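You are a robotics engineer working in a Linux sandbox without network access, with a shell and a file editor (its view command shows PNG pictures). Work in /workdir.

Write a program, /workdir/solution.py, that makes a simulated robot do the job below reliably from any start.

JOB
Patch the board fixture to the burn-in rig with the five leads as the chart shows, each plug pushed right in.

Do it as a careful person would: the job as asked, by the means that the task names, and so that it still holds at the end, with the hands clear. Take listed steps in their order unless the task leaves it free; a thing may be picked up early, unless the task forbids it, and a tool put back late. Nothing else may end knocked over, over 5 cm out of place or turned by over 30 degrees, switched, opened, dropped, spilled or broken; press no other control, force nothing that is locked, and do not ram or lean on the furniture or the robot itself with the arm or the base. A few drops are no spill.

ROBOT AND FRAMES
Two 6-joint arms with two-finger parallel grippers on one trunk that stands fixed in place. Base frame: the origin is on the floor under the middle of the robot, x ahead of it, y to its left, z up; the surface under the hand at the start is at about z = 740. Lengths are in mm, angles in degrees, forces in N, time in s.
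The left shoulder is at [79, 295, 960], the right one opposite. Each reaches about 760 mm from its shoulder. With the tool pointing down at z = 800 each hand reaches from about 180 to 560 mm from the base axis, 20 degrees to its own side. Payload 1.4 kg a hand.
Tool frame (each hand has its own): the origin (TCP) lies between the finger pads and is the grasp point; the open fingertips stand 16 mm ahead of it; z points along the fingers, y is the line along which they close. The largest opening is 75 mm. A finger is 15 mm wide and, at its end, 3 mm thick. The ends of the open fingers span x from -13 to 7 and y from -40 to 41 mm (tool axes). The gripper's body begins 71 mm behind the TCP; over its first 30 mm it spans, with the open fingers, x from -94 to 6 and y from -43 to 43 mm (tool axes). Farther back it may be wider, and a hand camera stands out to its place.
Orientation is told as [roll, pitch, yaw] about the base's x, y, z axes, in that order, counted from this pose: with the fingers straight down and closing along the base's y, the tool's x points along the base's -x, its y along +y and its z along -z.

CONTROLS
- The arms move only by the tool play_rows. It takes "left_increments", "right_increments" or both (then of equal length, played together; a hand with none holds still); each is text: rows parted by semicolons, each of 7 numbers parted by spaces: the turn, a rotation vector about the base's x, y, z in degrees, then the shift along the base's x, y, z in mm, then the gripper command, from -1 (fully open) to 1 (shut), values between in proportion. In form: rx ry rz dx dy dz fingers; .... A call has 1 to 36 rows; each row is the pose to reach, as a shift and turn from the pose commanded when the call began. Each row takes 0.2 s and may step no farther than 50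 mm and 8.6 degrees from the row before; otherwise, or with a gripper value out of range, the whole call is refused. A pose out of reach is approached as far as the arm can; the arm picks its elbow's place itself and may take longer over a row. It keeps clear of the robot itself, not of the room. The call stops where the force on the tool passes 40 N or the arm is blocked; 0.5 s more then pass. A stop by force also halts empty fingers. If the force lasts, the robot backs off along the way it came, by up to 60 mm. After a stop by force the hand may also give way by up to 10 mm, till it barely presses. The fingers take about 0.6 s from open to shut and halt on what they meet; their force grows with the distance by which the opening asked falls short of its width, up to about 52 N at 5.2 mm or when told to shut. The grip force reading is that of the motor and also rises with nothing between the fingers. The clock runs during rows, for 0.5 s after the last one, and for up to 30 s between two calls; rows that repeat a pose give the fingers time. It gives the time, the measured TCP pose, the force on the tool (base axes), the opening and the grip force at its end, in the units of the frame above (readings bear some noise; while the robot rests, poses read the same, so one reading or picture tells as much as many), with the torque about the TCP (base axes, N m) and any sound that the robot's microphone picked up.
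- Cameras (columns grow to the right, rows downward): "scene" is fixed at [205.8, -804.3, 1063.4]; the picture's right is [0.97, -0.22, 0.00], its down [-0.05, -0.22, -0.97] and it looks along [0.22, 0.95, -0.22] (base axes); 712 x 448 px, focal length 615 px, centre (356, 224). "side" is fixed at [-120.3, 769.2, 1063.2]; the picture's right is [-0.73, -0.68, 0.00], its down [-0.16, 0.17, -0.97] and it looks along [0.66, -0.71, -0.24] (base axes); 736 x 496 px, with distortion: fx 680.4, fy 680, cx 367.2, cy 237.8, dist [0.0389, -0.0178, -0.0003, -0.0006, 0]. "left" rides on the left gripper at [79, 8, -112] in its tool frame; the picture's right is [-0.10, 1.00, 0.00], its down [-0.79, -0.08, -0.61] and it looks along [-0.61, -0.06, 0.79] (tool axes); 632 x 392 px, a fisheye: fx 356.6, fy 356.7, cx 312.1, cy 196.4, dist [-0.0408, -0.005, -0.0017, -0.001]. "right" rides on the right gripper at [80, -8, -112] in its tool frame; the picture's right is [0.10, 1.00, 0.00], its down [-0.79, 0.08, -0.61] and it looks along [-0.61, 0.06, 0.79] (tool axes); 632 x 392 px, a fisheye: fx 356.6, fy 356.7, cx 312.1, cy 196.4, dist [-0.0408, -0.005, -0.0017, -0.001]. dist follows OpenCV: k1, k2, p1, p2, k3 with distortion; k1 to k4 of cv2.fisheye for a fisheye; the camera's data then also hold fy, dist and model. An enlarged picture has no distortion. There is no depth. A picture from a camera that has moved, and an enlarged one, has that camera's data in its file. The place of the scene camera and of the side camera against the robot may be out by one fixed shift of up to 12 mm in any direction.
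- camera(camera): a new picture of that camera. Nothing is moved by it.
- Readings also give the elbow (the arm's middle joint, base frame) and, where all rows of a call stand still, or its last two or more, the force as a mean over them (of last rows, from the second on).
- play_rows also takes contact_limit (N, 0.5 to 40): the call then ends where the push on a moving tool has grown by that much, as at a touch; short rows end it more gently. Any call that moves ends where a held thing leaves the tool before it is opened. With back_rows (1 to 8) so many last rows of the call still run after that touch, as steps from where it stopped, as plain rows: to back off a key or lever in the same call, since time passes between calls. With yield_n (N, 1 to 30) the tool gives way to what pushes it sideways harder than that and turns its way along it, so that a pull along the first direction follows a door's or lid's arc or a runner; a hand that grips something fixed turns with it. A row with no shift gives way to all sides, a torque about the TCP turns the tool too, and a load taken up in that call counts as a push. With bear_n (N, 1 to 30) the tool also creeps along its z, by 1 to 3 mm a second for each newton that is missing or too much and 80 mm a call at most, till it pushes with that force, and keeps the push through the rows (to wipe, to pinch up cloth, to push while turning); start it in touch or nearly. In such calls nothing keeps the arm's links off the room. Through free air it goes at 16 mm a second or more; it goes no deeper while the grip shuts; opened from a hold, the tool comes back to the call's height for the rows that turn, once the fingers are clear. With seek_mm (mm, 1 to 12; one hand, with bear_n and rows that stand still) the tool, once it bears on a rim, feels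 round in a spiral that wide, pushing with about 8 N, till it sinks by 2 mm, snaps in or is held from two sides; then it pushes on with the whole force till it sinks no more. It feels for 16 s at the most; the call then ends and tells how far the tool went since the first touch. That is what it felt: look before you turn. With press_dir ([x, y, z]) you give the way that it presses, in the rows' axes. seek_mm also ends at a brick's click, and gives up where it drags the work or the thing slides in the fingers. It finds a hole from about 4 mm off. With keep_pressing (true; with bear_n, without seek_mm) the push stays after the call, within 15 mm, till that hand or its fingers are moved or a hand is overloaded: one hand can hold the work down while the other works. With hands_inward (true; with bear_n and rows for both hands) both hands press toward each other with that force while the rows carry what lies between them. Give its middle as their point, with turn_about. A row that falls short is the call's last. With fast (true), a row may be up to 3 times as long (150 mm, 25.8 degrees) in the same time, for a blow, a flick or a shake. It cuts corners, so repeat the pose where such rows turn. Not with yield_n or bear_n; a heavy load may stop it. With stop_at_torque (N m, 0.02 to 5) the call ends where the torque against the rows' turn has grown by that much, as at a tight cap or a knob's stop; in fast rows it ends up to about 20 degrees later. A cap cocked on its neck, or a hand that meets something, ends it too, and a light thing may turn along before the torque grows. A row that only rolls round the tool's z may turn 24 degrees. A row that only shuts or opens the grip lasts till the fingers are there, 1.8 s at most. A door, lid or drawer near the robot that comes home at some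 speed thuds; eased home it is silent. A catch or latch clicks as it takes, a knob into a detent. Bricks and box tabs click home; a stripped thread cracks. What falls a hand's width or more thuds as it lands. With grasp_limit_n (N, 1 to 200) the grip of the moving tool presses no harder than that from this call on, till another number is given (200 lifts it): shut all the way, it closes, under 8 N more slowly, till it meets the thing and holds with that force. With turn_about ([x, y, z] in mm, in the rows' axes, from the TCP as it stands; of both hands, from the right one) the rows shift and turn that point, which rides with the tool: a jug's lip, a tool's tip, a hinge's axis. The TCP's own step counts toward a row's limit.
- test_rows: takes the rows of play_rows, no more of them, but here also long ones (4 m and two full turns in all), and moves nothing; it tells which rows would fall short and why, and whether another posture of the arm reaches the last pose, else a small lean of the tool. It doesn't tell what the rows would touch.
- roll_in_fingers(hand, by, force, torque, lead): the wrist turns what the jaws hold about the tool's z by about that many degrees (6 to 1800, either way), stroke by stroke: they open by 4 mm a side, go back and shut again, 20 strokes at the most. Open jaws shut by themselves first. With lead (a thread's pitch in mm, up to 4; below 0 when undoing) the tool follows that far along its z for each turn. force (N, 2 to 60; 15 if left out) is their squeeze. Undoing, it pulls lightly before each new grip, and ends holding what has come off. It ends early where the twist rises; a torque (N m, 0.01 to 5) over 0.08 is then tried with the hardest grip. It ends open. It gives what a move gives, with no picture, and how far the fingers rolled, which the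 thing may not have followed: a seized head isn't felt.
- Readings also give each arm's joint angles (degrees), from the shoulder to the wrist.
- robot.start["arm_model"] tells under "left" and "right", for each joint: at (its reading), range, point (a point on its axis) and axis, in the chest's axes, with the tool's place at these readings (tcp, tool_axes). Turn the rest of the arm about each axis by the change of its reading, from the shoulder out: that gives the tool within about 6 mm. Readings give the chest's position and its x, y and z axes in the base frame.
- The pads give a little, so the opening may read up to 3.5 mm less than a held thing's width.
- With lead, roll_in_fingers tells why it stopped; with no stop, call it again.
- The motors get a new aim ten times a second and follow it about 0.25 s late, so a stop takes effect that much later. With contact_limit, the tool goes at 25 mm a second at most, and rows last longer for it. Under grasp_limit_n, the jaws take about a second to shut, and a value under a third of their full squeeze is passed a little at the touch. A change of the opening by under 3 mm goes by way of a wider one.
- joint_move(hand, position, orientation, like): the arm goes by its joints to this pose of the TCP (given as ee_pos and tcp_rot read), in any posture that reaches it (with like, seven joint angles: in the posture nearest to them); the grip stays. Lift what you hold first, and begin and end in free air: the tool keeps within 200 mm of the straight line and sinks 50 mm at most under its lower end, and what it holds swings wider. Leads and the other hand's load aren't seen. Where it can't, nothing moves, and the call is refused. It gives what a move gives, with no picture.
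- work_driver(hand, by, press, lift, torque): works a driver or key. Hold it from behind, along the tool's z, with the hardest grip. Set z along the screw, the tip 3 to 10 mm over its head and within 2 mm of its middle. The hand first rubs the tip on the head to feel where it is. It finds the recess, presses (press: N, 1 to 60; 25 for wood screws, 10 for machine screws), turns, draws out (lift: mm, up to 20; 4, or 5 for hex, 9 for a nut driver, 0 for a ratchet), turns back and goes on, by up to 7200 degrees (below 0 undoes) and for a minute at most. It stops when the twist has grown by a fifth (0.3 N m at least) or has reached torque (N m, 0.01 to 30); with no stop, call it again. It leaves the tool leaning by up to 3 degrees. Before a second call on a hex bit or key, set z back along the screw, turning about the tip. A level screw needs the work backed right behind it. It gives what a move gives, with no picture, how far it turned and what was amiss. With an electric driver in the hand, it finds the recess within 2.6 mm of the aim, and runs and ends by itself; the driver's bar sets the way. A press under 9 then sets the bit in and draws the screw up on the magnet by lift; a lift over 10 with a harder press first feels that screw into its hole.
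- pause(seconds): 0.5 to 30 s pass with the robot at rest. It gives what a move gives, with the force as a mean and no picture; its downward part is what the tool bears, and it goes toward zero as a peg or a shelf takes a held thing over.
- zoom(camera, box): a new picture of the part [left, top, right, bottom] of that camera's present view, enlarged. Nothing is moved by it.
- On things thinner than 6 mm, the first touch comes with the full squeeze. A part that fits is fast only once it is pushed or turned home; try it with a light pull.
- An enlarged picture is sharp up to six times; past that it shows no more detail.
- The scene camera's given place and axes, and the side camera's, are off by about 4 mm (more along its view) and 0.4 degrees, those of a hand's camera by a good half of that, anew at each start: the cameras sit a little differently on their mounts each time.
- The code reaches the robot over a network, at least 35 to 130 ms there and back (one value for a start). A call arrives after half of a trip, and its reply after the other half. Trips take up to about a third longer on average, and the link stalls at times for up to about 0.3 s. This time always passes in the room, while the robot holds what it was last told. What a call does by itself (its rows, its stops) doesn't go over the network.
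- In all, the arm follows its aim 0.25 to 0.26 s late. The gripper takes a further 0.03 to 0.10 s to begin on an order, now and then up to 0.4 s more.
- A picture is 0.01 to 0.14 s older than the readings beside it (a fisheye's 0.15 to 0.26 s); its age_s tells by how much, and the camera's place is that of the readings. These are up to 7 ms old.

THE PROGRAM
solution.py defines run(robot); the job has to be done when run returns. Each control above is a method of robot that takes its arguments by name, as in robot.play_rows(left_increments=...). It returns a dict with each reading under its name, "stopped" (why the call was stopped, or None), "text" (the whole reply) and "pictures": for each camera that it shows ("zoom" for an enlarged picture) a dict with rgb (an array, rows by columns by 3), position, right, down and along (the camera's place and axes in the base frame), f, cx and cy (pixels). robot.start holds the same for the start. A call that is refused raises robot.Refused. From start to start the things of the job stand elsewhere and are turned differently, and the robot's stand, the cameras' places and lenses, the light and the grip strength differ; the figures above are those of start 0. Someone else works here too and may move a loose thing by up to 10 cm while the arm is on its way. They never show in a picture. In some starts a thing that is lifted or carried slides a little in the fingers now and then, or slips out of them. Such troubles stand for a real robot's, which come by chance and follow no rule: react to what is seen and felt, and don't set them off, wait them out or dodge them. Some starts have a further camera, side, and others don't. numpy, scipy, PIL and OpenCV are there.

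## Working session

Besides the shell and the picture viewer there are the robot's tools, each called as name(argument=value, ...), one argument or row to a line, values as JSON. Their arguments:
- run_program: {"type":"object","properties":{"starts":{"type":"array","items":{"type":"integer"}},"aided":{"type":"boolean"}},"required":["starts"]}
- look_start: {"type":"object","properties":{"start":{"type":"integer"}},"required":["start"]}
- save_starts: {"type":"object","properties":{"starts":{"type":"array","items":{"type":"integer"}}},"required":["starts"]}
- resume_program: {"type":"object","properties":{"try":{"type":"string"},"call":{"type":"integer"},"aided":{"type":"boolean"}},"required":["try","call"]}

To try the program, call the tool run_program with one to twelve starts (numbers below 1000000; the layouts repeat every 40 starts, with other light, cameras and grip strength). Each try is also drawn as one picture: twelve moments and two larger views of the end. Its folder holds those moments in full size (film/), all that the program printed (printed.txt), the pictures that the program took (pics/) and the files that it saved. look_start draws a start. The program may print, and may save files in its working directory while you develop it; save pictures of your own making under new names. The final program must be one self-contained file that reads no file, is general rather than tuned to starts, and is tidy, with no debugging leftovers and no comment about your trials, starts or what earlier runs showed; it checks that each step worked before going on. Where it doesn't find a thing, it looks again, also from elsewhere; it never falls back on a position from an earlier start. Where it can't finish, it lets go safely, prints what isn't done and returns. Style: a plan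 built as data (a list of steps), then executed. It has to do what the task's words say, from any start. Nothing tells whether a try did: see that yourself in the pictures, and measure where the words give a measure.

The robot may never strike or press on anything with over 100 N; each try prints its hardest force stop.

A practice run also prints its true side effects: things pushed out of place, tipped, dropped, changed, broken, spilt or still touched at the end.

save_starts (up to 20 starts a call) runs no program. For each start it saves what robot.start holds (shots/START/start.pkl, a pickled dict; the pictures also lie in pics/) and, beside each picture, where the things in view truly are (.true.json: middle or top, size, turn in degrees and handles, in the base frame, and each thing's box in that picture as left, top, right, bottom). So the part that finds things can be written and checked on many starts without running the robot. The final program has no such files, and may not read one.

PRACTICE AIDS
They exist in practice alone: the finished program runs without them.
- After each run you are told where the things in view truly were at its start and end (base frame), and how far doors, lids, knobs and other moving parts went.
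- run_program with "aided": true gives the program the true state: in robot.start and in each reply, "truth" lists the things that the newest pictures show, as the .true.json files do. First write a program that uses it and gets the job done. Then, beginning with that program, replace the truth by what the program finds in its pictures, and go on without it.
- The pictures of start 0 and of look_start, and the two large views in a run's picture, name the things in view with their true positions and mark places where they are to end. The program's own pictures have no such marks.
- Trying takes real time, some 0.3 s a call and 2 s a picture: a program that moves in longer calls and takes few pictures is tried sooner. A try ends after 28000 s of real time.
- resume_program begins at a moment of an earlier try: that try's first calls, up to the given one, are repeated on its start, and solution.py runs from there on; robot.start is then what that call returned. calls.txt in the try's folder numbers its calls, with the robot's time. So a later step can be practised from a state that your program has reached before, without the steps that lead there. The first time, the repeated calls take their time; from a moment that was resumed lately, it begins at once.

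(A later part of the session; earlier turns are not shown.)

```bash
cd /workdir; awk '$1>=180 && $1<=300' runs/036_start3/notes.txt | cut -c1-190
```

```text
 182  standing 40 [360.8  68.1 876.3] [11.9  7.  -9.9] tilt [0.9 1.1] sh0.96 sc0.73 T:yel [ -4.8 -10.1   5.7] t3
 185  standing 40 [367.6  65.6 880.7] [18.6  4.5 -5.5] tilt [-0.4  1.6] sh0.77 sc0.69 T:yel [-11.6  -7.6   1.3] t3
 185  take yaw 55 tilt 3 az 76
 187  standing 16 [364.3  62.7 881.6] [2.  2.9 1.1] tilt [1.1 3.4] sh0.89 sc0.79 T:yel [-8.3 -4.7  0.4] t3
 189  standing 6 [362.4  62.6 881.9] [-1.9 -0.1  0.3] tilt [0.8 3. ] sh0.81 sc0.79 T:yel [-6.4 -4.6  0.1] t3
 191  standing 4 [363.1  63.  881.7] [ 0.7  0.4 -0.3] tilt [0.4 2.1] sh0.81 sc0.80 T:yel [-7.1 -5.   0.3] t3
 193  held right 10.9 [-2.   0.2 19.3] a55 s0 r-0 from [ 0.2  0.4 16. ] a55 s-0 r-0 sh0.76 sc0.72
 193 CONNECT_RIG yellow
 196   tip [ 0.  -3.7 14.7] tr0.69 ps0.64 [ 0.   0.  17.4] a55 s-0 r-0 F [-0.3  0.8  0.1] T:yel [-11.9  -8.7  28.5] t11
 198   tip [-3.5 -5.5 -0.7] tr0.72 ps0.75 [-0.1  0.1 17.5] a55 s-0 r-0 F [-1.4 -0.5  1.5] T:yel [-15.9  -6.7  13.5] t11
 200   tip [ 6.7 -1.4 -1.7] tr0.74 ps0.67 [-0.9 -0.1 18.5] a55 s-1 r-0 F [-1.7  0.2  1.1] T:yel [-6.9 -9.7 12.5] t11
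 202   tip [ 6.6 -0.7 -2.8] tr0.70 ps0.76 [-0.3 -0.  18. ] a55 s-1 r0 F [ 6.3 -0.2 -1.6] T:yel [-6.9 -9.7 10.5] t8
 204   tip [ 6.6 -0.8 -7.7] tr0.69 ps0.80 [-0.3  0.  17.9] a55 s-1 r0 F [-5.3 -1.9  9.7] T:yel [-5.9 -9.7  5.5] t10
 206   tip [ 7.1 -0.9 -7.9] tr0.68 ps0.80 [-0.5 -0.1 18.3] a55 s-1 r0 F [-6.8 -1.  13.2] T:yel [-5.9 -9.7  5.5] t10
 208   tip [ 6.8 -0.9 -8.2] tr0.67 ps0.83 [-0.5 -0.1 18.3] a55 s-1 r0 F [-6.2 -0.2 16.3] T:yel [-5.9 -9.7  5.5] t10
 209   STOP stopped in row 22 (left hand): the arm was blocked; the commanded pose is now the measured one []
 210   tip [10.3  0.8 -4.9] tr0.42 ps0.80 [-1.  -0.1 19.2] a55 s-1 r0 F [-2.6 -0.2  3.5] T:yel [-5.9 -9.7  5.5] t10
 211   STOP stopped in row 25 (left hand): the arm was blocked; the commanded pose is now the measured one []
 212   tip [ 9.6  0.9 -5.7] tr0.39 ps0.87 [-0.9  0.1 19.1] a55 s-0 r1 F [ 0.1 -0.4  2.6] T:yel [-5.9 -9.7  4.5] t11
 213   STOP stopped in row 29 (left hand): the arm was blocked; the commanded pose is now the measured one []
 214   tip [ 8.8  0.8 -5.9] tr0.41 ps0.90 [-0.6  0.1 18.4] a55 s-0 r1 F [-0.1  0.7  1.8] T:yel [-5.9 -9.7  4.5] t11
 215 ## Plug the yellow lead into the rig: the plug did not go in
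 215 RECOVER
 218 FETCH yellow
 218 SHARE yellow
 218 CONNECT_RIG yellow
 221   tip [ 3.5  2.  23.6] tr0.76 ps0.69 [-0.7 -0.  18.5] a55 s-1 r1 F [ 0.1 -0.  -0.4] T:yel [-5.9 -6.7 36.5] t9
 223   tip [-0.9 -0.3  0.8] tr0.72 ps0.71 [-0.5 -0.  18.3] a55 s-1 r1 F [-0.6 -0.3  0.1] T:yel [-10.9  -4.7  14.5] t9
 225   tip [4.9 0.  0.7] tr0.70 ps0.80 [-0.3  0.  17.9] a55 s-1 r1 F [-0.6 -0.6  0.8] T:yel [-6.9 -8.7 14.5] t10
 227   tip [ 3.9 -1.1 -0.7] tr0.72 ps0.75 [-0.3  0.  18. ] a56 s-1 r1 F [4.3 0.8 1.1] T:yel [-8.9 -8.7 13.5] t8
 229   tip [ 5.5  1.  -0.8] tr0.73 ps0.71 [-0.4  0.  18. ] a56 s-1 r2 F [-1.8 -0.7  1. ] T:yel [-5.9 -7.7 13.5] t10
 231   tip [ 1.8 -0.1 -0.6] tr0.71 ps0.73 [-0.3  0.  18. ] a56 s-1 r2 F [2.5 0.1 0.3] T:yel [-9.9 -5.7 13.5] t8
 233   tip [ 6.8 -0.7 -2.9] tr0.72 ps0.67 [-0.4  0.  18.2] a56 s-1 r2 F [-2.1 -0.   1.4] T:yel [-5.9 -9.7 10.5] t10
 235   tip [ 6.3 -0.7 -7.6] tr0.67 ps0.83 [-0.6 -0.  18.5] a56 s-1 r2 F [-1.6 -0.4  7.8] T:yel [-5.9 -9.7  6.5] t9
 237   tip [ 6.4 -0.5 -7.4] tr0.73 ps0.87 [-0.7 -0.  18.5] a56 s-1 r2 F [-2.8 -0.5 10.7] T:yel [-5.9 -9.7  6.5] t9
 239   tip [ 6.6 -0.5 -7.7] tr0.70 ps0.83 [-0.7 -0.1 18.6] a56 s-1 r2 F [-3.9 -0.4 13.5] T:yel [-5.9 -9.7  5.5] t9
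 240   STOP stopped in row 22 (left hand): the arm was blocked; the commanded pose is now the measured one []
 241   tip [ 9.2  1.4 -4. ] tr0.43 ps0.90 [-0.5  0.  18.2] a56 s-1 r2 F [-3.8 -0.1  3.3] T:yel [-5.9 -9.7  5.5] t9
 242 ## Plug the yellow lead into the rig: the plug did not go in
 242 RECOVER
 245 FETCH yellow
 245 SHARE yellow
 245 HANG
 253  standing 40 [366.3 -69.5 884.2] [  7.1 -11.6  -7.5] tilt [14.1 -1.1] sh0.89 sc0.67 T:yel [-8.3  4.5  4.8] t16
 256  standing 40 [371.9 -66.3 888.2] [12.7 -8.5 -3.5] tilt [2.2 1.5] sh0.78 sc0.60 T:yel [-13.9   1.3   0.8] t16
 256  take yaw -55 tilt 16 az -42
 258  standing 16 [368.3 -63.5 892.2] [ 0.5 -1.8  4.1] tilt [ 11.9 -11. ] sh0.95 sc0.80 T:yel [-10.3  -1.5  -3.2] t16
 260  standing 6 [366.8 -61.3 892.7] [-1.4  2.2  0.5] tilt [ 12.2 -11.4] sh0.97 sc0.85 T:yel [-8.8 -3.7 -3.7] t16
 262  standing 4 [366.2 -61.8 892.6] [-0.6 -0.5 -0.2] tilt [ 12.1 -11.5] sh0.96 sc0.83 T:yel [-8.2 -3.2 -3.6] t16
 264  held left 11.2 [ 5.7  0.1 14.9] a56 s-0 r-2 from [ 5.2 -1.1 15.5] a56 s-0 r0 sh0.84 sc0.79
 264 CONNECT_RIG yellow
 267   tip [ 0.9  0.3 14.9] tr0.76 ps0.87 [ 5.9  0.1 14.7] a56 s0 r-2 F [0.4 0.6 0.1] T:yel [-7.9 -6.7 28.5] t1
 269   tip [-2.5 -0.8 -0.5] tr0.76 ps0.93 [ 6.   0.2 14.4] a56 s0 r-3 F [-1.6 -1.   2.1] T:yel [-10.9  -5.7  13.5] t1
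 271   tip [ 0.2 -0.1 -3.9] tr0.71 ps0.84 [ 6.   0.1 14.6] a56 s0 r-3 F [-4.9 -1.   1.7] T:yel [-8.9 -6.7  9.5] t0
 273   tip [ 0.2  0.1 -9.3] tr0.70 ps0.90 [ 5.9  0.2 14.7] a56 s0 r-3 F [-1.5 -0.   8.4] T:yel [-8.9 -6.7  4.5] t1
 274   STOP None [('heard', 'snap')]
 276   tip [ -1.4   0.5 -14.2] tr0.70 ps0.97 [ 6.8  0.3 13.7] a56 s0 r-2 F [-1.6 -0.3 11.8] T:yel [-8.9 -6.7 -0.5] t2
 281 CONNECT_FIXTURE yellow
 284   tip [ 2.4  1.5 20.2] tr0.79 ps0.75 [-2.5  0.1 19.6] a55 s-0 r1 F [-1.7 -0.4  0.5] T:yel [-4.9 -3.  34.5] t3
 286   tip [-1.9 -0.4 -0.1] tr0.76 ps0.89 [-2.5  0.  19.8] a55 s-0 r1 F [-1.1 -0.3  1.4] T:yel [-8.9 -6.  14.5] t2
 288   tip [-0.3  0.1 -1.4] tr0.78 ps0.82 [-2.5  0.  19.8] a55 s-0 r1 F [-3.6 -0.4  2.5] T:yel [-6.9 -5.  13.5] t2
 290   tip [-0.2  0.2 -1.5] tr0.75 ps0.95 [-2.6  0.1 19.9] a55 s-0 r1 F [-0.9  0.7  1.8] T:yel [-7.9 -5.  13.5] t3
 292   tip [ 0.6  0.3 -0.7] tr0.78 ps0.95 [-2.5  0.  19.8] a55 s-0 r1 F [-3.7 -0.2  4.3] T:yel [-6.9 -4.  14.5] t1
 294   tip [ 1.1  0.6 -0.6] tr0.75 ps0.91 [-2.4  0.  19.7] a55 s-0 r2 F [1.7 1.8 1.6] T:yel [-6.9 -5.  14.5] t4
 296   tip [-1.5 -0.1 -4.3] tr0.75 ps0.71 [-2.4  0.  19.7] a55 s-0 r2 F [-6.7 -2.4  3.2] T:yel [-7.9 -5.  10.5] t1
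 298   tip [-1.5 -0.1 -8.9] tr0.75 ps0.90 [-2.6  0.  19.8] a55 s-0 r2 F [-1.  -0.7  7.9] T:yel [-8.9 -6.   5.5] t3
 300   tip [-0.9  0.2 -9.8] tr0.73 ps0.87 [-2.6  0.1 19.9] a55 s-0 r2 F [-3.8 -1.1  9.6] T:yel [-8.9 -6.   4.5] t3
```

```bash
cd /workdir; awk '$1>=148 && $1<=181' runs/036_start3/notes.txt | cut -c1-190; echo; awk '$1>=305 && $1<=440' runs/036_start3/notes.txt | cut -c1-190
```

```text
 148   tip [  0.8   0.2 -10.1] tr0.70 ps0.87 [ 0.7  0.  15.3] a55 s-0 r36 F [-3.4 -0.8  9.1] T:whi [-9.2 -5.1  4.5] t0
 149   STOP None [('heard', 'snap')]
 151   tip [ -0.4   0.1 -14.6] tr0.57 ps0.77 [ 1.6  0.  14.6] a55 s-0 r36 F [-3.3 -0.8 13.9] T:whi [-9.2 -5.1  0.5] t0
 156 FETCH yellow
 163  lying 14 [370.5 328.8 740.3] -114 dip-0 q1.51 sh0.78 sc0.72 T:yel [-2.5 -5.8  5.7] t89
 163  grasp left [370.5 328.8 740.3] (55.0, 8)
 166  lying 14 [407.7 309.3 736.5] -114 dip-0 q1.44 sh0.67 sc0.77 T:yel [ 0.3 -5.3  9.5] t89
 167  lying 14 [366.  327.7 736.8] -114 dip0 q1.49 sh0.75 sc0.75 T:yel [ 2.  -4.7  9.2] t89
 167  grasp left [366.  327.7 736.8] (55.0, 0)
 170  lying 16 [365.2 327.2 738.8] -113 dip-0 q1.54 sh0.77 sc0.77 T:yel [ 2.8 -4.2  7.2] t89
 172  lying 7 [364.5 320.5 742.9] -115 dip0 q1.60 sh0.78 sc0.81 T:yel [ 2.5 -5.5  3.1] t90
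 175  held left 10.9 [ 0.4 -0.3 16.9] a55 s-1 r0 from [ 0.2  0.5 16. ] a55 s0 r-0 sh0.55 sc0.74
 177 SHARE yellow
 177 HANG

 305   STOP stopped in row 13 (right hand): the arm was blocked; the commanded pose is now the measured one []
 306   tip [ -1.    0.3 -14.6] tr0.73 ps0.87 [-2.   0.1 19.7] a55 s0 r2 F [-2.4  0.4  3.8] T:yel [-8.9 -5.   0.5] t2
 311 FETCH blue
 314  lying 14 [460.9 251.4 743.8] 48 dip-14 q1.31 sh0.81 sc0.60 T:blu [-6.9 -5.4  5.2] t75
 314  grasp left [460.9 251.4 743.8] (55.0, -8)
 317  lying 14 [460.7 253.5 729.3] 50 dip0 q1.29 sh0.56 sc0.73 T:blu [-6.7 -7.5 19.7] t75
 317  grasp left [460.7 253.5 729.3] (75, 0)
 320  lying 16 [455.1 251.9 745.3] 47 dip-0 q1.36 sh0.62 sc0.74 T:blu [-1.1 -5.9  3.7] t75
 321   STOP None [('left hand out of reach, approached as far as the arm can', 'row 8 (row 8: joint 6 at its end (1 is at the shoulder); short by 7.0 mm and 1.0 degrees)')]
 321 ## Pick up the blue lead: left hand out of reach, approached as far as the arm can
 321 RECOVER
 326 FETCH blue
 329  lying 14 [460.8 251.4 745.1] 48 dip-15 q1.30 sh0.81 sc0.59 T:blu [-6.8 -5.4  3.9] t74
 329  grasp left [460.8 251.4 745.1] (55.0, -16)
 332  lying 14 [449.3 270.  745.8] 53 dip-0 q1.46 sh0.70 sc0.76 T:blu [-3.3 -8.   3.2] t75
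 333  lying 14 [459.2 253.5 740.5] 52 dip0 q1.42 sh0.67 sc0.75 T:blu [-5.2 -7.5  8.5] t74
 333  grasp left [449.3 270.  745.8] (-90, 0)
 336  lying 14 [459.6 256.2 738.3] 50 dip-0 q1.36 sh0.71 sc0.65 T:blu [ -5.6 -10.2  10.7] t74
 337  lying 14 [449.2 270.8 745.1] 51 dip-14 q1.35 sh0.81 sc0.64 T:blu [-3.2 -8.8  3.9] t75
 337  grasp left [449.2 270.8 745.1] (55.0, 0)
 340  lying 14 [450.7 269.3 741.5] 50 dip-0 q1.36 sh0.59 sc0.77 T:blu [-4.7 -7.3  7.5] t75
 341  lying 14 [458.5 252.6 748.6] 49 dip-0 q1.48 sh0.76 sc0.72 T:blu [-4.5 -6.6  0.4] t74
 341  grasp left [450.7 269.3 741.5] (-90, 0)
 344  lying 16 [456.1 253.  745.9] 49 dip-15 q1.30 sh0.77 sc0.63 T:blu [-2.1 -7.   3.1] t74
 346  lying 7 [454.7 252.  747.3] 49 dip-16 q1.42 sh0.76 sc0.66 T:blu [-0.7 -6.   1.7] t74
 349  held left 10.6 [-4.6  0.1 20. ] a-90 s0 r-2 from [-3.1  0.6 20.1] a-89 s-0 r0 sh0.67 sc0.46
 351 SHARE blue
 351 HANG
 355  standing 40 [358.1 179.6 873.4] [-12.4  14.5  -2.8] tilt [-0.6  0.9] sh0.90 sc0.84 T:blu [-5.1 -7.6  2.6] t2
 358  standing 40 [360.7 175.2 877. ] [-9.8 10.1  0.8] tilt [-0.5  0.9] sh0.90 sc0.78 T:blu [-7.7 -6.2 -1. ] t2
 358  take yaw 55 tilt 1 az 126
 360  standing 16 [360.8 174.5 876.3] [1.5 0.9 0.4] tilt [-1.   0.5] sh0.95 sc0.80 T:blu [-7.8 -5.5 -0.3] t2
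 362  standing 6 [359.5 173.6 876.5] [-1.3 -0.9  0.2] tilt [-0.9  0.7] sh0.87 sc0.74 T:blu [-6.5 -4.6 -0.5] t2
 364  standing 4 [358.7 174.5 876.2] [-0.8  0.8 -0.4] tilt [-1.   0.4] sh0.80 sc0.75 T:blu [-5.7 -5.5 -0.2] t2
 366  held right 11.2 [ 0.8  0.  13.4] a55 s-0 r-1 from [ 0.5  1.1 14.7] a56 s-0 r-0 sh0.93 sc0.73
 366 HANG
 375  standing 40 [357.1 -77.1 889.2] [  4.8 -18.1   1.4] tilt [ 4.1 -1.1] sh0.87 sc0.72 T:blu [-10.1   3.1   2.8] t13
 378  standing 40 [349.  -54.9 892.2] [-3.3  4.1  4.4] tilt [9.9 6.4] sh0.90 sc0.71 T:blu [-12.   -0.1  -0.2] t17
 378  take yaw -39 tilt 13 az 65
 380  standing 16 [348.6 -50.4 894.6] [-9.2 16.   4.2] tilt [ 4.6 14.8] sh0.78 sc0.63 T:blu [-10.6  -4.6  -2.6] t17
 382  standing 6 [349.  -49.8 895.1] [0.4 0.6 0.5] tilt [ 4.6 14.8] sh0.91 sc0.72 T:blu [-11.   -4.2  -2.1] t17
 384  standing 4 [351.9 -52.2 895.5] [ 2.9 -2.4  0.3] tilt [ 9.2 10. ] sh0.68 sc0.78 T:blu [-9.9 -4.8 -2.5] t17
 386  held left 11.2 [-2.6  0.2 17.7] a55 s-1 r-1 from [-2.8  0.7 17.3] a55 s-1 r-0 sh0.71 sc0.76
 386 CONNECT_RIG blue
 389   tip [-0.1  1.1 13.8] tr0.72 ps0.80 [-2.   0.3 17.2] a55 s-0 r-1 F [ 0.1 -0.  -0.2] T:blu [-8.3 -4.7 28.5] t8
 391   tip [-1.8 -0.3 -0.6] tr0.69 ps0.75 [-2.9  0.2 17.4] a55 s-0 r-0 F [-1.1 -0.6  1.9] T:blu [-10.3  -3.7  13.5] t9
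 393   tip [ 4.4 -1.2 -1.2] tr0.69 ps0.87 [-3.1  0.1 17.9] a55 s-0 r-0 F [-1.  -0.5  0.8] T:blu [-7.3 -8.7 12.5] t8
 395   tip [ 6.1 -0.5 -2.3] tr0.70 ps0.87 [-3.2  0.1 18. ] a55 s-0 r-0 F [ 5.6 -0.2 -0.7] T:blu [-6.3 -9.7 11.5] t7
 397   tip [ 6.3 -0.1 -7.4] tr0.73 ps0.90 [-3.6  0.2 18.7] a56 s-0 r-0 F [-1.8 -0.5  9.1] T:blu [-6.3 -9.7  6.5] t8
 399   tip [ 6.8 -0.1 -7.7] tr0.73 ps0.90 [-3.7  0.1 19. ] a56 s-0 r-0 F [-4.3 -0.9 11.5] T:blu [-6.3 -8.7  5.5] t8
 401   tip [ 6.3 -0.  -8.4] tr0.70 ps0.90 [-3.7  0.2 18.9] a56 s-0 r-0 F [-3.1 -0.4 15.4] T:blu [-6.3 -8.7  4.5] t8
 402   STOP stopped in row 22 (left hand): the arm was blocked; the commanded pose is now the measured one []
 403   tip [ 7.2 -0.  -8.9] tr0.62 ps0.93 [-3.7  0.2 18.9] a56 s-0 r-0 F [-5.  -0.8  4.9] T:blu [-6.3 -8.7  4.5] t8
 404   STOP stopped in row 25 (left hand): the arm was blocked; the commanded pose is now the measured one []
 405   tip [ 6.1 -0.1 -9.4] tr0.75 ps0.90 [-3.7  0.2 18.9] a56 s-0 r-0 F [0.6 0.6 2.8] T:blu [-5.3 -8.7  4.5] t9
 406   STOP stopped in row 29 (left hand): the arm was blocked; the commanded pose is now the measured one []
 407   tip [  6.3  -0.3 -10. ] tr0.69 ps0.93 [-3.8  0.1 18.9] a56 s-0 r-0 F [-1.6  1.2  0.5] T:blu [-5.3 -8.7  3.5] t9
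 408 ## Plug the blue lead into the rig: the plug did not go in
 408 RECOVER
 411 FETCH blue
 411 SHARE blue
 411 CONNECT_RIG blue
 414   tip [ 1.4  0.9 18.3] tr0.74 ps0.78 [-3.7  0.1 18.6] a56 s-0 r1 F [-1.6 -1.2  0.1] T:blu [-8.3 -4.7 31.5] t7
 416   tip [-2.5 -2.2 -0.2] tr0.69 ps0.84 [-3.5  0.  18.3] a56 s-0 r2 F [-1.3 -0.   1.3] T:blu [-13.3  -3.7  13.5] t8
 418   tip [ 4.6  0.2 -0.8] tr0.70 ps0.80 [-3.4 -0.  18.3] a56 s-0 r2 F [-1.1 -0.3  0.3] T:blu [-6.3 -7.7 12.5] t8
 420   tip [ 5.  -0.6 -1.2] tr0.65 ps0.85 [-3.7  0.  18.7] a56 s-0 r2 F [ 3.3  0.2 -0.5] T:blu [-7.3 -8.7 12.5] t7
 422   tip [ 5.3  0.4 -0.9] tr0.69 ps0.85 [-3.5  0.  18.5] a56 s-0 r2 F [-2.5 -0.7  1. ] T:blu [-6.3 -7.7 12.5] t8
 424   tip [ 2.6  0.1 -0.6] tr0.70 ps0.85 [-3.4  0.  18.3] a56 s-0 r2 F [ 2.9 -0.8 -0.1] T:blu [-9.3 -5.7 13.5] t6
 426   tip [ 4.3  1.6 -0.7] tr0.69 ps0.82 [-3.2  0.  18. ] a56 s-0 r2 F [-2.2 -0.6  1.2] T:blu [-5.3 -6.7 13.5] t8
 428   tip [ 5.5 -1.  -2.1] tr0.66 ps0.65 [-3.2  0.  18. ] a56 s-1 r2 F [ 4.6  1.6 -1.6] T:blu [-8.3 -8.7 12.5] t6
 430   tip [ 6.5 -1.9 -1.4] tr0.66 ps0.73 [-3.7 -0.  18.6] a56 s-0 r2 F [-2.7 -1.9  0. ] T:blu [-7.3 -9.7 12.5] t8
 432   tip [ 0.4  2.1 -0.5] tr0.67 ps0.76 [-3.5 -0.  18.4] a56 s-0 r2 F [4.  0.8 0.3] T:blu [-9.3 -1.7 13.5] t6
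 434   tip [ 6.6 -0.9 -3.1] tr0.70 ps0.76 [-3.7 -0.  18.7] a56 s-0 r2 F [-3.3 -1.   2.8] T:blu [-5.3 -9.7 10.5] t9
 435 ## Plug the blue lead into the rig: the plug did not go in
 435 RECOVER
 437 FETCH blue
 437 SHARE blue
 437 HANG
```

```bash
cd /workdir; awk '$1>=140 && $1<=300' runs/036_start6/notes.txt | cut -c1-190
```

```text
 140  standing 40 [352.6 175.3 881.2] [-4.6  3.5  1.9] tilt [ 2.2 -0.6] sh0.78 sc0.66 T:bla [ 0.4 -1.3 -5.2] t2
 140  take yaw 55 tilt 3 az 2
 142  standing 16 [348.7 166.2 882.1] [-2.6 -7.8  2.9] tilt [ 1.8 -0.6] sh0.90 sc0.71 T:bla [ 4.3  5.8 -6.1] t2
 144  standing 6 [345.9 165.1 882.4] [-2.8 -1.1  0.3] tilt [ 1.7 -1.5] sh0.68 sc0.80 T:bla [ 7.1  6.9 -6.4] t2
 146  standing 4 [345.9 163.2 881.8] [ 0.  -1.9 -0.6] tilt [ 1.9 -0.5] sh0.67 sc0.81 T:bla [ 7.1  8.8 -5.8] t2
 148  held right 10.9 [-2.4  0.1 14.5] a55 s-1 r-0 from [-0.8 -0.7 12.7] a55 s0 r0 sh0.84 sc0.71
 148 HANG
 157  standing 40 [337.7 -57.8 878.8] [-13.1   1.1  -6.8] tilt [-2.6  2. ] sh0.90 sc0.72 T:bla [10.3  8.8  4.2] t19
 160  standing 40 [342.2 -57.3 883.3] [-8.6  1.6 -2.2] tilt [-3.  22.9] sh0.91 sc0.72 T:bla [ 5.8  8.3 -0.3] t19
 161  take yaw -8 tilt 18 az 89
 163  standing 16 [342.  -54.2 884.6] [ 3.  -1.   2.3] tilt [ 0.4 18.4] sh0.90 sc0.79 T:bla [ 6.   5.2 -1.6] t19
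 165  standing 6 [339.8 -54.  885. ] [-2.1  0.2  0.4] tilt [ 0.5 18.3] sh0.91 sc0.78 T:bla [ 8.2  5.  -2. ] t19
 167  standing 4 [343.8 -51.9 886.8] [4.  2.1 1.8] tilt [ 0.9 18.9] sh0.87 sc0.72 T:bla [ 9.2  4.9 -1.8] t19
 169  held left 10.6 [-4.   3.3 17.7] a55 s0 r-0 from [-4.   3.3 17.7] a55 s0 r-0 sh0.38 sc0.65
 169 CONNECT_RIG black
 172   tip [-1.  -0.3 11.8] tr0.78 ps0.73 [-2.4  0.2 14.5] a55 s-0 r-0 F [0.6 0.  0.1] T:bla [ 7.1  4.6 25.7] t4
 174   tip [-1.7 -0.9 -0.5] tr0.75 ps0.85 [-2.2  0.2 14.3] a55 s0 r-1 F [-2.6  0.8  2.3] T:bla [ 6.1  2.6 13.7] t3
 176   tip [ 3.2  0.5 -3.3] tr0.77 ps0.80 [-2.3  0.2 14.4] a55 s0 r-1 F [-2.7  0.4  1.7] T:bla [ 8.1  7.6 10.7] t4
 178   tip [ 2.4  0.  -9.2] tr0.62 ps0.93 [-2.4  0.1 14.5] a55 s-0 r-1 F [-4.   0.7  8.8] T:bla [8.1 7.6 4.7] t3
 180   tip [ 2.2 -0.1 -9.9] tr0.68 ps0.93 [-2.3  0.1 14.4] a55 s-0 r-1 F [-4.7  0.2 10.3] T:bla [8.1 7.6 3.7] t3
 181   STOP None [('heard', 'snap')]
 182   STOP stopped in row 10 (right hand): the arm was blocked; the commanded pose is now the measured one []
 183   tip [  2.6  -0.2 -13.7] tr0.66 ps0.93 [-2.3  0.1 14.4] a55 s-0 r-1 F [-4.7  0.6  5. ] T:bla [ 8.1  7.6 -0.3] t4
 188 CONNECT_FIXTURE black
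 191   tip [ 3.1 -2.3 13.1] tr0.78 ps0.45 [-4.5  3.  17.2] a55 s0 r-0 F [0.2 0.2 0.2] T:bla [12.  -1.7 27.8] t3
 193   tip [-2.1 -1.2  0.4] tr0.75 ps0.49 [-4.5  2.3 16.9] a55 s-0 r-0 F [-1.9  0.3  3.2] T:bla [ 8.   1.3 14.8] t3
 195   tip [6.3 1.3 0.4] tr0.76 ps0.56 [-4.4  2.2 16.9] a55 s0 r-0 F [-2.1  1.3  2.9] T:bla [17.   0.3 14.8] t2
 197   tip [4.3 1.1 0.8] tr0.76 ps0.40 [-4.7  2.  16.2] a55 s1 r-0 F [1.9 0.6 0.9] T:bla [14.   1.3 14.8] t3
 199   tip [ 7.5 -3.   0.4] tr0.75 ps0.53 [-4.2  1.8 16.4] a55 s1 r-0 F [-0.5  0.5  1. ] T:bla [17.  -3.7 14.8] t3
 201   tip [ 4.7 -1.  -0.3] tr0.75 ps0.78 [-5.6 -0.2 19.6] a61 s-0 r-0 F [1.2 0.  0.9] T:bla [15.   2.3 14.8] t4
 204   tip [ 9.4 -2.3 -0.2] tr0.24 ps0.85 [-5.5 -0.7 19.4] a61 s-2 r0 F [-2.5  0.5  3.3] T:bla [15.  -1.7 14.8] t6
 206   tip [0.1 2.4 0.6] tr0.22 ps0.89 [-5.6 -0.7 19.4] a61 s-2 r1 F [ 1.5 -0.6 -0.7] T:bla [ 9.   7.3 14.8] t8
 208   tip [11.2  1.6 -0. ] tr0.23 ps0.84 [-5.6 -0.7 19.4] a61 s-2 r1 F [-3.8  1.1  3.3] T:bla [17.   1.3 14.8] t7
 210   tip [-5.3  0.4 -1. ] tr0.30 ps0.71 [-5.5 -0.7 19.3] a61 s-2 r2 F [ 3.2 -1.3  0.8] T:bla [ 4.   7.3 12.8] t7
 212   tip [-1.4  4.3 -8.6] tr0.14 ps0.62 [-5.4 -0.3 19.6] a61 s-1 r2 F [-9.   1.5  7.3] T:bla [6.  5.3 5.8] t2
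 213 ## Plug the black lead into the fixture: the plug did not go in
 213 RECOVER
 216 FETCH black
 216 SHARE black
 216 CONNECT_RIG black
 216 CONNECT_FIXTURE black
 219   tip [ 7.1 -3.5 19.1] tr0.77 ps0.78 [-5.6 -0.6 19.8] a61 s-2 r2 F [-0.8  0.  -0.4] T:bla [14.   0.3 33.8] t5
 221   tip [-4.   0.2 -2.7] tr0.23 ps0.73 [-5.7 -0.6 19.9] a61 s-2 r2 F [-1.3 -0.4  1.3] T:bla [ 6.   6.3 12.8] t3
 223   tip [ -6.5  -1.8 -10.9] tr0.17 ps0.73 [-5.6 -0.7 19.7] a61 s-2 r2 F [-2.4  0.6  8.3] T:bla [5.  7.3 6.8] t5
 225   tip [ -8.1  -2.5 -12.6] tr0.12 ps0.70 [-4.4 -0.7 19.3] a61 s-2 r2 F [0.1 0.7 8.1] T:bla [5.  7.3 6.8] t5
 227   tip [-12.4  -2.1  -3.8] tr0.64 ps0.67 [-6.1 -0.5 19.4] a61 s-1 r2 F [1.1 1.1 9.6] T:bla [5.  7.3 5.8] t6
 228 ## Plug the black lead into the fixture: the plug did not go in
 228 RECOVER
 231 FETCH black
 231 UNPLUG black
 233  take yaw 45 tilt 0 az -180
 235  standing 10 [492.8  -5.2 809.7] [-5.  -4.6  1.5] tilt [-0.1 -0.4] sh0.78 sc0.70 T:bla [12.2 11.2 -1.7] t0
 237  standing 6 [493.5  -2.9 809.7] [ 0.7  2.4 -0.1] tilt [0.6 0.7] sh0.89 sc0.82 T:bla [11.5  8.9 -1.7] t0
 239  standing 4 [493.7  -4.3 808.9] [ 0.2 -1.4 -0.8] tilt [0.3 0.2] sh0.89 sc0.80 T:bla [11.3 10.3 -0.9] t0
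 241  held right 11.1 [ 3.9 -0.1 16.2] a55 s-0 r0 from [ 3.9 -0.1 16.2] a55 s-0 r0 sh0.24 sc0.22
 242   STOP stopped in row 16 (right hand): the arm was blocked; the commanded pose is now the measured one []
 243   STOP None [('heard', 'pop')]
 243 SHARE black
 243 HANG
 251  standing 40 [347.2 -63.7 882.7] [-10.1  -0.7  -8.1] tilt [16.6 -1.9] sh0.87 sc0.76 T:bla [9.8 4.7 3.3] t18
 254  standing 40 [361.1 -80.5 881.4] [  3.9 -17.6  -9.5] tilt [13.9  8.4] sh0.68 sc0.78 T:bla [-4.1 21.5  4.6] t18
 254  take yaw -55 tilt 18 az 8
 256  standing 16 [350.1 -63.7 888.7] [ 1.9 -0.1  4.1] tilt [17.8  2.4] sh0.94 sc0.80 T:bla [ 6.9  4.7 -2.7] t18
 258  standing 6 [347.7 -63.2 888.4] [-2.4  0.4 -0.3] tilt [18.   2.1] sh0.80 sc0.86 T:bla [ 9.3  4.2 -2.4] t18
 260  standing 4 [351.4 -65.5 891.2] [ 3.7 -2.2  2.8] tilt [18.6  2.7] sh0.77 sc0.82 T:bla [ 9.6  5.5 -2.2] t18
 262  held left 11.1 [-4.6 -0.  16.6] a55 s-1 r-1 from [-3.8  2.5 15.6] a55 s1 r-0 sh0.96 sc0.78
 262 CONNECT_RIG black
 265   tip [ 4.3 -4.  17.5] tr0.81 ps0.69 [ 2.5  0.  17.1] a55 s-0 r1 F [-0.4  0.1 -0.1] T:bla [13.1  7.6 30.7] t0
 267   tip [-1.9 -1.4 -0.4] tr0.74 ps0.84 [ 2.   0.1 18.1] a55 s-0 r1 F [-2.   0.8  2.7] T:bla [ 6.1  3.6 13.7] t0
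 269   tip [ 1.7 -0.3 -1.6] tr0.76 ps0.91 [ 2.   0.1 18.1] a55 s-0 r1 F [-3.3  0.8  1.1] T:bla [ 8.1  6.6 12.7] t1
 271   tip [-0.3  0.1 -3.9] tr0.76 ps0.78 [ 2.8  0.  17.5] a55 s-0 r1 F [ 3.8 -1.2 -1. ] T:bla [ 7.1  6.6 10.7] t1
 273   tip [ 0.1  0.1 -8.7] tr0.70 ps0.90 [ 2.2  0.1 17.8] a55 s-0 r2 F [-0.7  0.8  5.6] T:bla [7.1 6.6 5.7] t1
 275   tip [  0.2   0.  -10.3] tr0.68 ps0.93 [ 2.1  0.1 17.9] a55 s-0 r2 F [-0.8  0.3  9.3] T:bla [7.1 6.6 3.7] t1
 276   STOP None [('heard', 'snap')]
 277   STOP stopped in row 10 (right hand): the arm was blocked; the commanded pose is now the measured one []
 278   tip [  0.8  -0.3 -13.9] tr0.69 ps0.83 [ 1.8  0.1 18.3] a55 s-0 r2 F [-2.5 -0.9  3.2] T:bla [ 7.1  6.6 -0.3] t1
 283 CONNECT_FIXTURE black
 286   tip [ 4.3 -1.8 16.1] tr0.75 ps0.78 [-4.6 -0.1 16.5] a55 s-0 r-1 F [0.3 0.6 0.8] T:bla [10.   3.3 30.8] t2
 288   tip [-1.8 -1.6 -0.2] tr0.76 ps0.71 [-4.8 -0.1 16.6] a55 s-0 r-1 F [-0.6  0.6  3.1] T:bla [ 4.   5.3 14.8] t2
 290   tip [ 2.6 -0.3 -4.2] tr0.76 ps0.84 [-4.9 -0.1 16.8] a55 s-0 r-1 F [-2.2  1.1  3.5] T:bla [ 8.   5.3 10.8] t3
 292   tip [  2.2  -0.2 -10. ] tr0.61 ps0.97 [-4.8 -0.1 16.8] a55 s-0 r-2 F [-1.5  0.4  8.7] T:bla [8.  6.3 4.8] t2
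 293   STOP None [('heard', 'snap')]
 295   tip [ -2.   -2.4 -16.8] tr0.26 ps0.77 [-4.1 -0.1 16.4] a55 s-1 r-1 F [-1.5  1.  11.2] T:bla [8.  6.3 0.8] t2
 300 FETCH blue
```

```bash
cd /workdir; awk '$1>=205 && $1<=290' runs/036_start10/notes.txt | grep -v 'tip \[' | cut -c1-250; echo; awk '$1>=365 && $1<=500' runs/036_start0/notes.txt | grep -v 'tip \[' | cut -c1-190
```

```text
 205  lying 14 [490.2 266.  740. ] -40 dip-0 q1.65 sh0.84 sc0.81 T:blu [-15.2   9.    6. ] t90
 206  lying 14 [505.1 300.5 738.2] 12 dip-0 q1.46 sh0.78 sc0.67 T:blu [-18.1   7.5   9.8] t97
 206  grasp left [505.1 300.5 738.2] (-90, 0)
 209  lying 14 [499.8 304.9 741.3] 9 dip-0 q1.61 sh0.91 sc0.70 T:blu [-12.8   3.1   6.7] t97
 210  lying 14 [487.5 272.1 736.9] -40 dip-0 q1.50 sh0.76 sc0.74 T:blu [-12.5   2.9   9.1] t90
 210  grasp left [499.8 304.9 741.3] (-90, 0)
 213  lying 16 [498.2 302.8 743.6] 9 dip0 q1.46 sh0.82 sc0.64 T:blu [-11.2   5.2   4.4] t97
 215  lying 7 [497.8 301.7 746.3] 8 dip0 q1.43 sh0.75 sc0.69 T:blu [-10.8   6.3   1.7] t97
 218  held left 10.9 [ 1.8  0.6 12. ] a-90 s1 r2 from [ 0.9 -0.6 12.1] a-90 s0 r-0 sh0.60 sc0.51
 220 SHARE blue
 220 HANG
 224  standing 40 [356.2 182.5 873.2] [-1.2  9.  -3.7] tilt [-1.7 -0.6] sh0.91 sc0.76 T:blu [-10.2   5.5   1.8] t3
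 227  standing 40 [357.8 183.9 877.3] [ 0.5 10.4  0.4] tilt [-2.4  2.3] sh0.87 sc0.78 T:blu [-11.8   2.1  -2.3] t3
 227  take yaw 55 tilt 3 az 127
 229  standing 16 [355.  180.  876.6] [-1.5 -1.9  1. ] tilt [-0.9  4.1] sh0.87 sc0.78 T:blu [-9.   6.  -1.6] t3
 231  standing 6 [355.6 180.7 876.1] [ 0.6  0.7 -0.5] tilt [-2.1  2.4] sh0.85 sc0.79 T:blu [-9.6  5.3 -1.1] t3
 233  standing 4 [356.5 180.4 876.8] [ 1.  -0.2  0.7] tilt [-1.8  2.6] sh0.89 sc0.79 T:blu [-9.5  6.6 -0.8] t3
 235  held right 15.5 [-1.4  0.2 15. ] a55 s0 r-32 from [-1.4 -0.5 15. ] a55 s0 r-0 sh0.87 sc0.72
 235 HANG
 237   STOP stopped in row 19 (left hand): the force on the tool passed its limit at 40 N (the readings are from after the stop); the commanded pose is now the measured one []
 237 ## Take the plugs of the blue lead in both hands: stopped in row 19 (left hand): the force on the tool passed its limit at 40 N (the readings are from after the stop); the commanded pose is now the measured one
 237 RECOVER
 238 FETCH blue
 238 SHARE blue
 238 HANG
 247  standing 40 [323.6 -68.6 921.2] [-31.2 -17.2  36.1] tilt [-37.  -22.2] sh0.73 sc0.52 T:blu [30.4  6.6  2.8] t37
 250  standing 40 [343.  -57.9 926.5] [-11.9  -6.6  41.4] tilt [-35.9 -12.1] sh0.94 sc0.64 T:blu [-4.   6.9 -2.5] t38
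 251  take yaw -62 tilt 40 az -166
 253  standing 16 [343.4 -58.8 924.3] [ 12.8 -15.7  -1.5] tilt [-36.6 -10.4] sh0.89 sc0.60 T:blu [-3.4  7.8  0.7] t38
 255  standing 6 [344.6 -60.7 924.7] [ 1.2 -1.8  0.4] tilt [-34.  -14.1] sh0.81 sc0.74 T:blu [-4.6  8.7  1.3] t38
 257  standing 4 [349.6 -65.3 927.5] [ 5.  -4.7  2.8] tilt [-36.7  -9.4] sh0.63 sc0.46 T:blu [-0.6  1.3 -0.5] t37
 259 ## Take the plugs of the blue lead in both hands: the fingers missed the plug
 259 RECOVER
 261 FETCH blue
 261 SHARE blue
 261 HANG
 264  standing 40 [342.2 -70.2 926.2] [-11.  -13.4  35.1] tilt [-31.   14.8] sh0.81 sc0.60 T:blu [-2.2 14.2  2.8] t37
 267  standing 40 [344.6 -65.  932.1] [-8.6 -8.1 41. ] tilt [-34.7 -12.6] sh0.95 sc0.65 T:blu [-4.6  8.  -3.1] t37
 268  take yaw -55 tilt 37 az -155
 270  standing 16 [344.5 -65.1 930.3] [ 1.2 -1.5  0.8] tilt [-32.1 -15.8] sh0.89 sc0.72 T:blu [-4.5  8.1 -0.3] t37
 272  standing 6 [344.6 -65.6 930. ] [ 0.1 -0.5 -0.3] tilt [-32.3 -15.8] sh0.84 sc0.79 T:blu [-4.6  8.6  0. ] t37
 274  standing 4 [349.9 -71.3 931.8] [ 5.3 -5.7  1.8] tilt [-32.4 -16. ] sh0.91 sc0.67 T:blu [-2.9  8.3  0.2] t38
 276  held left 10.9 [-9.   0.2 21.2] a55 s1 r0 from [-9.  -0.2 20.3] a55 s-0 r0 sh0.75 sc0.70
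 276 CONNECT_RIG blue
 286   STOP None [('heard', 'snap')]

 369  lying 14 [ 333.2 -143.7  742.2] 66 dip-0 q1.64 sh0.89 sc0.75 T:red [-6.2 -8.3  3.8] t90
 370  lying 14 [ 292.2 -126.1  737.2] 66 dip-0 q1.66 sh0.90 sc0.76 T:red [-4.2 -5.9  8.8] t90
 370  grasp left [ 292.2 -126.1  737.2] (90, 0)
 374  lying 14 [ 298.8 -131.   742.4] 65 dip0 q1.39 sh0.68 sc0.71 T:red [-10.8  -1.    3.6] t90
 375  lying 14 [ 339.5 -149.9  743. ] 65 dip0 q1.39 sh0.70 sc0.70 T:red [-12.5  -2.1   3. ] t90
 375  grasp left [ 298.8 -131.   742.4] (90, 0)
 378  lying 16 [ 297.2 -129.5  746.5] 65 dip-0 q1.46 sh0.73 sc0.72 T:red [-9.2 -2.5 -0.5] t90
 380  lying 7 [ 295.8 -129.7  747.7] 65 dip0 q1.41 sh0.73 sc0.67 T:red [-7.8 -2.3 -1.7] t90
 383  held left 10.9 [-0.6 -0.1 16.3] a91 s0 r2 from [ 0.4 -2.6 15.4] a91 s0 r1 sh0.64 sc0.58
 385 SHARE red
 385 HANG
 389  standing 40 [351.3  60.4 905. ] [-25.6  15.3  26.9] tilt [-10.3  57.4] sh0.49 sc0.49 T:red [  73.7 -106.4  -10. ] t20
 392  standing 40 [364.3  40.7 906.1] [-12.7  -4.3  27.9] tilt [34.9 41.1] sh0.49 sc0.53 T:red [ 60.7 -86.7 -11.1] t20
 392  take yaw 31 tilt 13 az -76
 394 ## Take the plugs of the red lead in both hands: the plug is not where it should be
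 394 RECOVER
 396 FETCH red
 396 SHARE red
 396 HANG
 399  standing 40 [344.5  52.9 903.1] [-26.9   2.4  27.2] tilt [-11.4  57.7] sh0.48 sc0.50 T:red [ 80.5 -98.9  -8.1] t20
 402  standing 40 [386.7  16.9 874.2] [ 15.3 -33.5  -1.7] tilt [30.1 42.5] sh0.63 sc0.55 T:red [ 38.3 -62.9  20.8] t20
 405  standing 40 [359.5  76.4 908.1] [-11.9  25.9  32.2] tilt [ 5.4 60.6] sh0.58 sc0.51 T:bla [  43.5   -6.4 -124.1] t1
 405  take yaw 55 tilt 27 az 108
 407 ## Take the plugs of the red lead in both hands: the plug is not where it should be
 407 RECOVER
 409 FETCH red
 409 SHARE red
 409 HANG
 412  standing 40 [341.   66.9 901.7] [-29.4  17.8  25. ] tilt [-7.5 60.2] sh0.49 sc0.49 T:bla [  62.     3.1 -117.7] t1
 415  standing 40 [384.2  17.1 875.5] [ 13.9 -32.   -1.2] tilt [31.4 41.1] sh0.67 sc0.57 T:red [ 40.8 -63.1  19.5] t20
 418  standing 40 [388.3  49.7 838.6] [ 18.    0.6 -38.2] tilt [11.7 43.5] sh0.52 sc0.48 T:whi [ 14.7 -19.7 -54.6] t0
 421  standing 40 [396.6  29.3 869.8] [ 26.2 -19.8  -7. ] tilt [48.  17.1] sh0.51 sc0.48 T:red [ 28.4 -75.3  26.2] t20
 424  standing 40 [370.3  44.  900.6] [-22.9  17.   29.2] tilt [-10.2  57.2] sh0.44 sc0.54 T:red [ 54.7 -90.   -4.6] t20
 427  standing 40 [401.7   3.7 913.5] [  8.5 -23.3  42. ] tilt [32.6 46.1] sh0.52 sc0.56 T:red [ 23.3 -49.7 -17.5] t20
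 430  standing 40 [386.3   5.7 848.6] [ -6.9 -21.3 -22.9] tilt [13.3 44.9] sh0.51 sc0.57 T:blu [ 16.7 -15.7 -64.6] t0
 433  standing 40 [390.4  63.4 862.9] [-2.8 36.4 -8.5] tilt [36.4 34.9] sh0.56 sc0.52 T:bla [ 12.6   6.6 -78.9] t1
 436  standing 40 [374.3   7.2 908.4] [-18.9 -19.8  37. ] tilt [-22.   53.4] sh0.52 sc0.51 T:red [ 49.7 -53.2 -12.4] t20
 437  take yaw 55 tilt 38 az 111
 439 ## Take the plugs of the red lead in both hands: the plug is not where it should be
 439 RECOVER
 443 FETCH red
 443 SHARE red
 443 HANG
 446  standing 40 [345.7  66.5 906.8] [-25.9  16.2  27.8] tilt [-10.3  57.9] sh0.49 sc0.48 T:bla [  57.3    3.5 -122.8] t1
 449  standing 40 [396.   24.7 872.7] [ 24.3 -25.6  -6.4] tilt [29.3 42.6] sh0.62 sc0.58 T:red [ 28.  -70.7  23.3] t20
 452  standing 40 [361.3  72.6 911.1] [-10.4  22.3  32. ] tilt [ 5.  59.9] sh0.53 sc0.48 T:bla [  41.7   -2.6 -127.1] t1
 453  take yaw 55 tilt 31 az 103
 455 ## Take the plugs of the red lead in both hands: the plug is not where it should be
 455 RECOVER
 459 ## Put down what is still held of the red lead: the left hand cannot reach [ 242. -245. 1098.]
 459 RECOVER
 461 ## Put down what is still held of the red lead: the left hand cannot reach [ 242. -245. 1098.]
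 461 RECOVER
 465   STOP None [('heard', 'thud')]
 466 FETCH red
 469  lying 14 [378.5  98.6 763.3] 63 dip0 q1.44 sh0.71 sc0.73 T:red [-2.5 -9.6 16.7] t85
 469  grasp left [378.5  98.6 763.3] (55.0, 0)
 472  lying 14 [378.2  98.5 772.2] 62 dip0 q1.34 sh0.65 sc0.69 T:red [-2.2 -9.5  7.8] t85
 472  grasp left [378.2  98.5 772.2] (55.0, 0)
 475  lying 16 [377.6  98.8 775.3] 62 dip0 q1.27 sh0.58 sc0.69 T:red [-1.6 -9.8  4.7] t85
 477  lying 7 [376.   97.  781.1] 62 dip-0 q1.49 sh0.75 sc0.74 T:red [-0.  -8.  -1.1] t85
 480  held left 10.9 [-2.6 -0.  19.6] a55 s1 r-0 from [-1.3 -2.3 19. ] a55 s0 r1 sh0.67 sc0.69
 482 SHARE red
 482 HANG
 486  standing 40 [348.8  54.3 879.4] [ -8.2  -4.3 -10.5] tilt [ 4.  -1.1] sh0.97 sc0.81 T:red [ -1.8 -14.3   3.6] t3
 489  standing 40 [353.1  53.5 882.5] [-4.  -5.1 -7.4] tilt [ 2.2 -2.2] sh0.90 sc0.70 T:red [ -6.1 -13.5   0.5] t3
 489  take yaw 55 tilt 4 az -1
 491  standing 16 [352.2  51.7 882.7] [2.2 1.9 0.5] tilt [ 3.4 -0.6] sh0.89 sc0.75 T:red [ -5.2 -11.7   0.3] t3
 493  standing 6 [350.1  51.3 882.8] [-2.1 -0.3  0. ] tilt [ 3.4 -0.6] sh0.86 sc0.71 T:red [ -3.1 -11.3   0.2] t3
 495  standing 4 [350.4  51.  882.9] [ 0.2 -0.4  0.1] tilt [ 3.5 -0.5] sh0.85 sc0.74 T:red [ -3.4 -11.    0.1] t3
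 497  held right 14.4 [ 0.6 -0.  14.1] a55 s-0 r21 from [ 0.5  0.2 14.3] a55 s-0 r0 sh0.87 sc0.67
 497 CONNECT_RIG red
```

```bash
cd /workdir; cat dev/v2.py; python dev/v2.py 036_start0 389,392,402,405 2 420 2>&1 | tail -3; ls pics/m.png dev/pics/m.png 2>/dev/null
```

```text
from ld import *
run=sys.argv[1]; ns=[int(x) for x in sys.argv[2].split(',')] if ',' in sys.argv[2] else range(*[int(x) for x in sys.argv[2].split(':')]); cols=int(sys.argv[3]) if len(sys.argv)>3 else 4; h=int(sys.argv[4]) if len(sys.argv)>4 else 300
st,log,pics=loadrun(run); N=[e[1] for e in log if e[0]=='pic']
S=[(n,p) for n,p in zip(N,pics) if n in ns]; ims=[cv2.imread(p['file']) for n,p in S]
ims=[cv2.resize(i,None,fx=h/i.shape[0],fy=h/i.shape[0],interpolation=cv2.INTER_AREA) for i in ims]
rows=[]; row=[]
for (n,p),i in zip(S,ims):
    cv2.putText(i,'%d %s'%(n,p['tag']),(4,15),0,.5,(0,255,255),2)
    if sum(j.shape[1] for j in row)+i.shape[1]>cols*h: rows.append(np.hstack(row)); row=[]
    row.append(i)
rows.append(np.hstack(row)); w=max(r.shape[1] for r in rows)
cv2.imwrite('../pics/m.png',np.vstack([np.pad(r,((0,0),(0,w-r.shape[1]),(0,0))) for r in rows]))
pics/m.png
```

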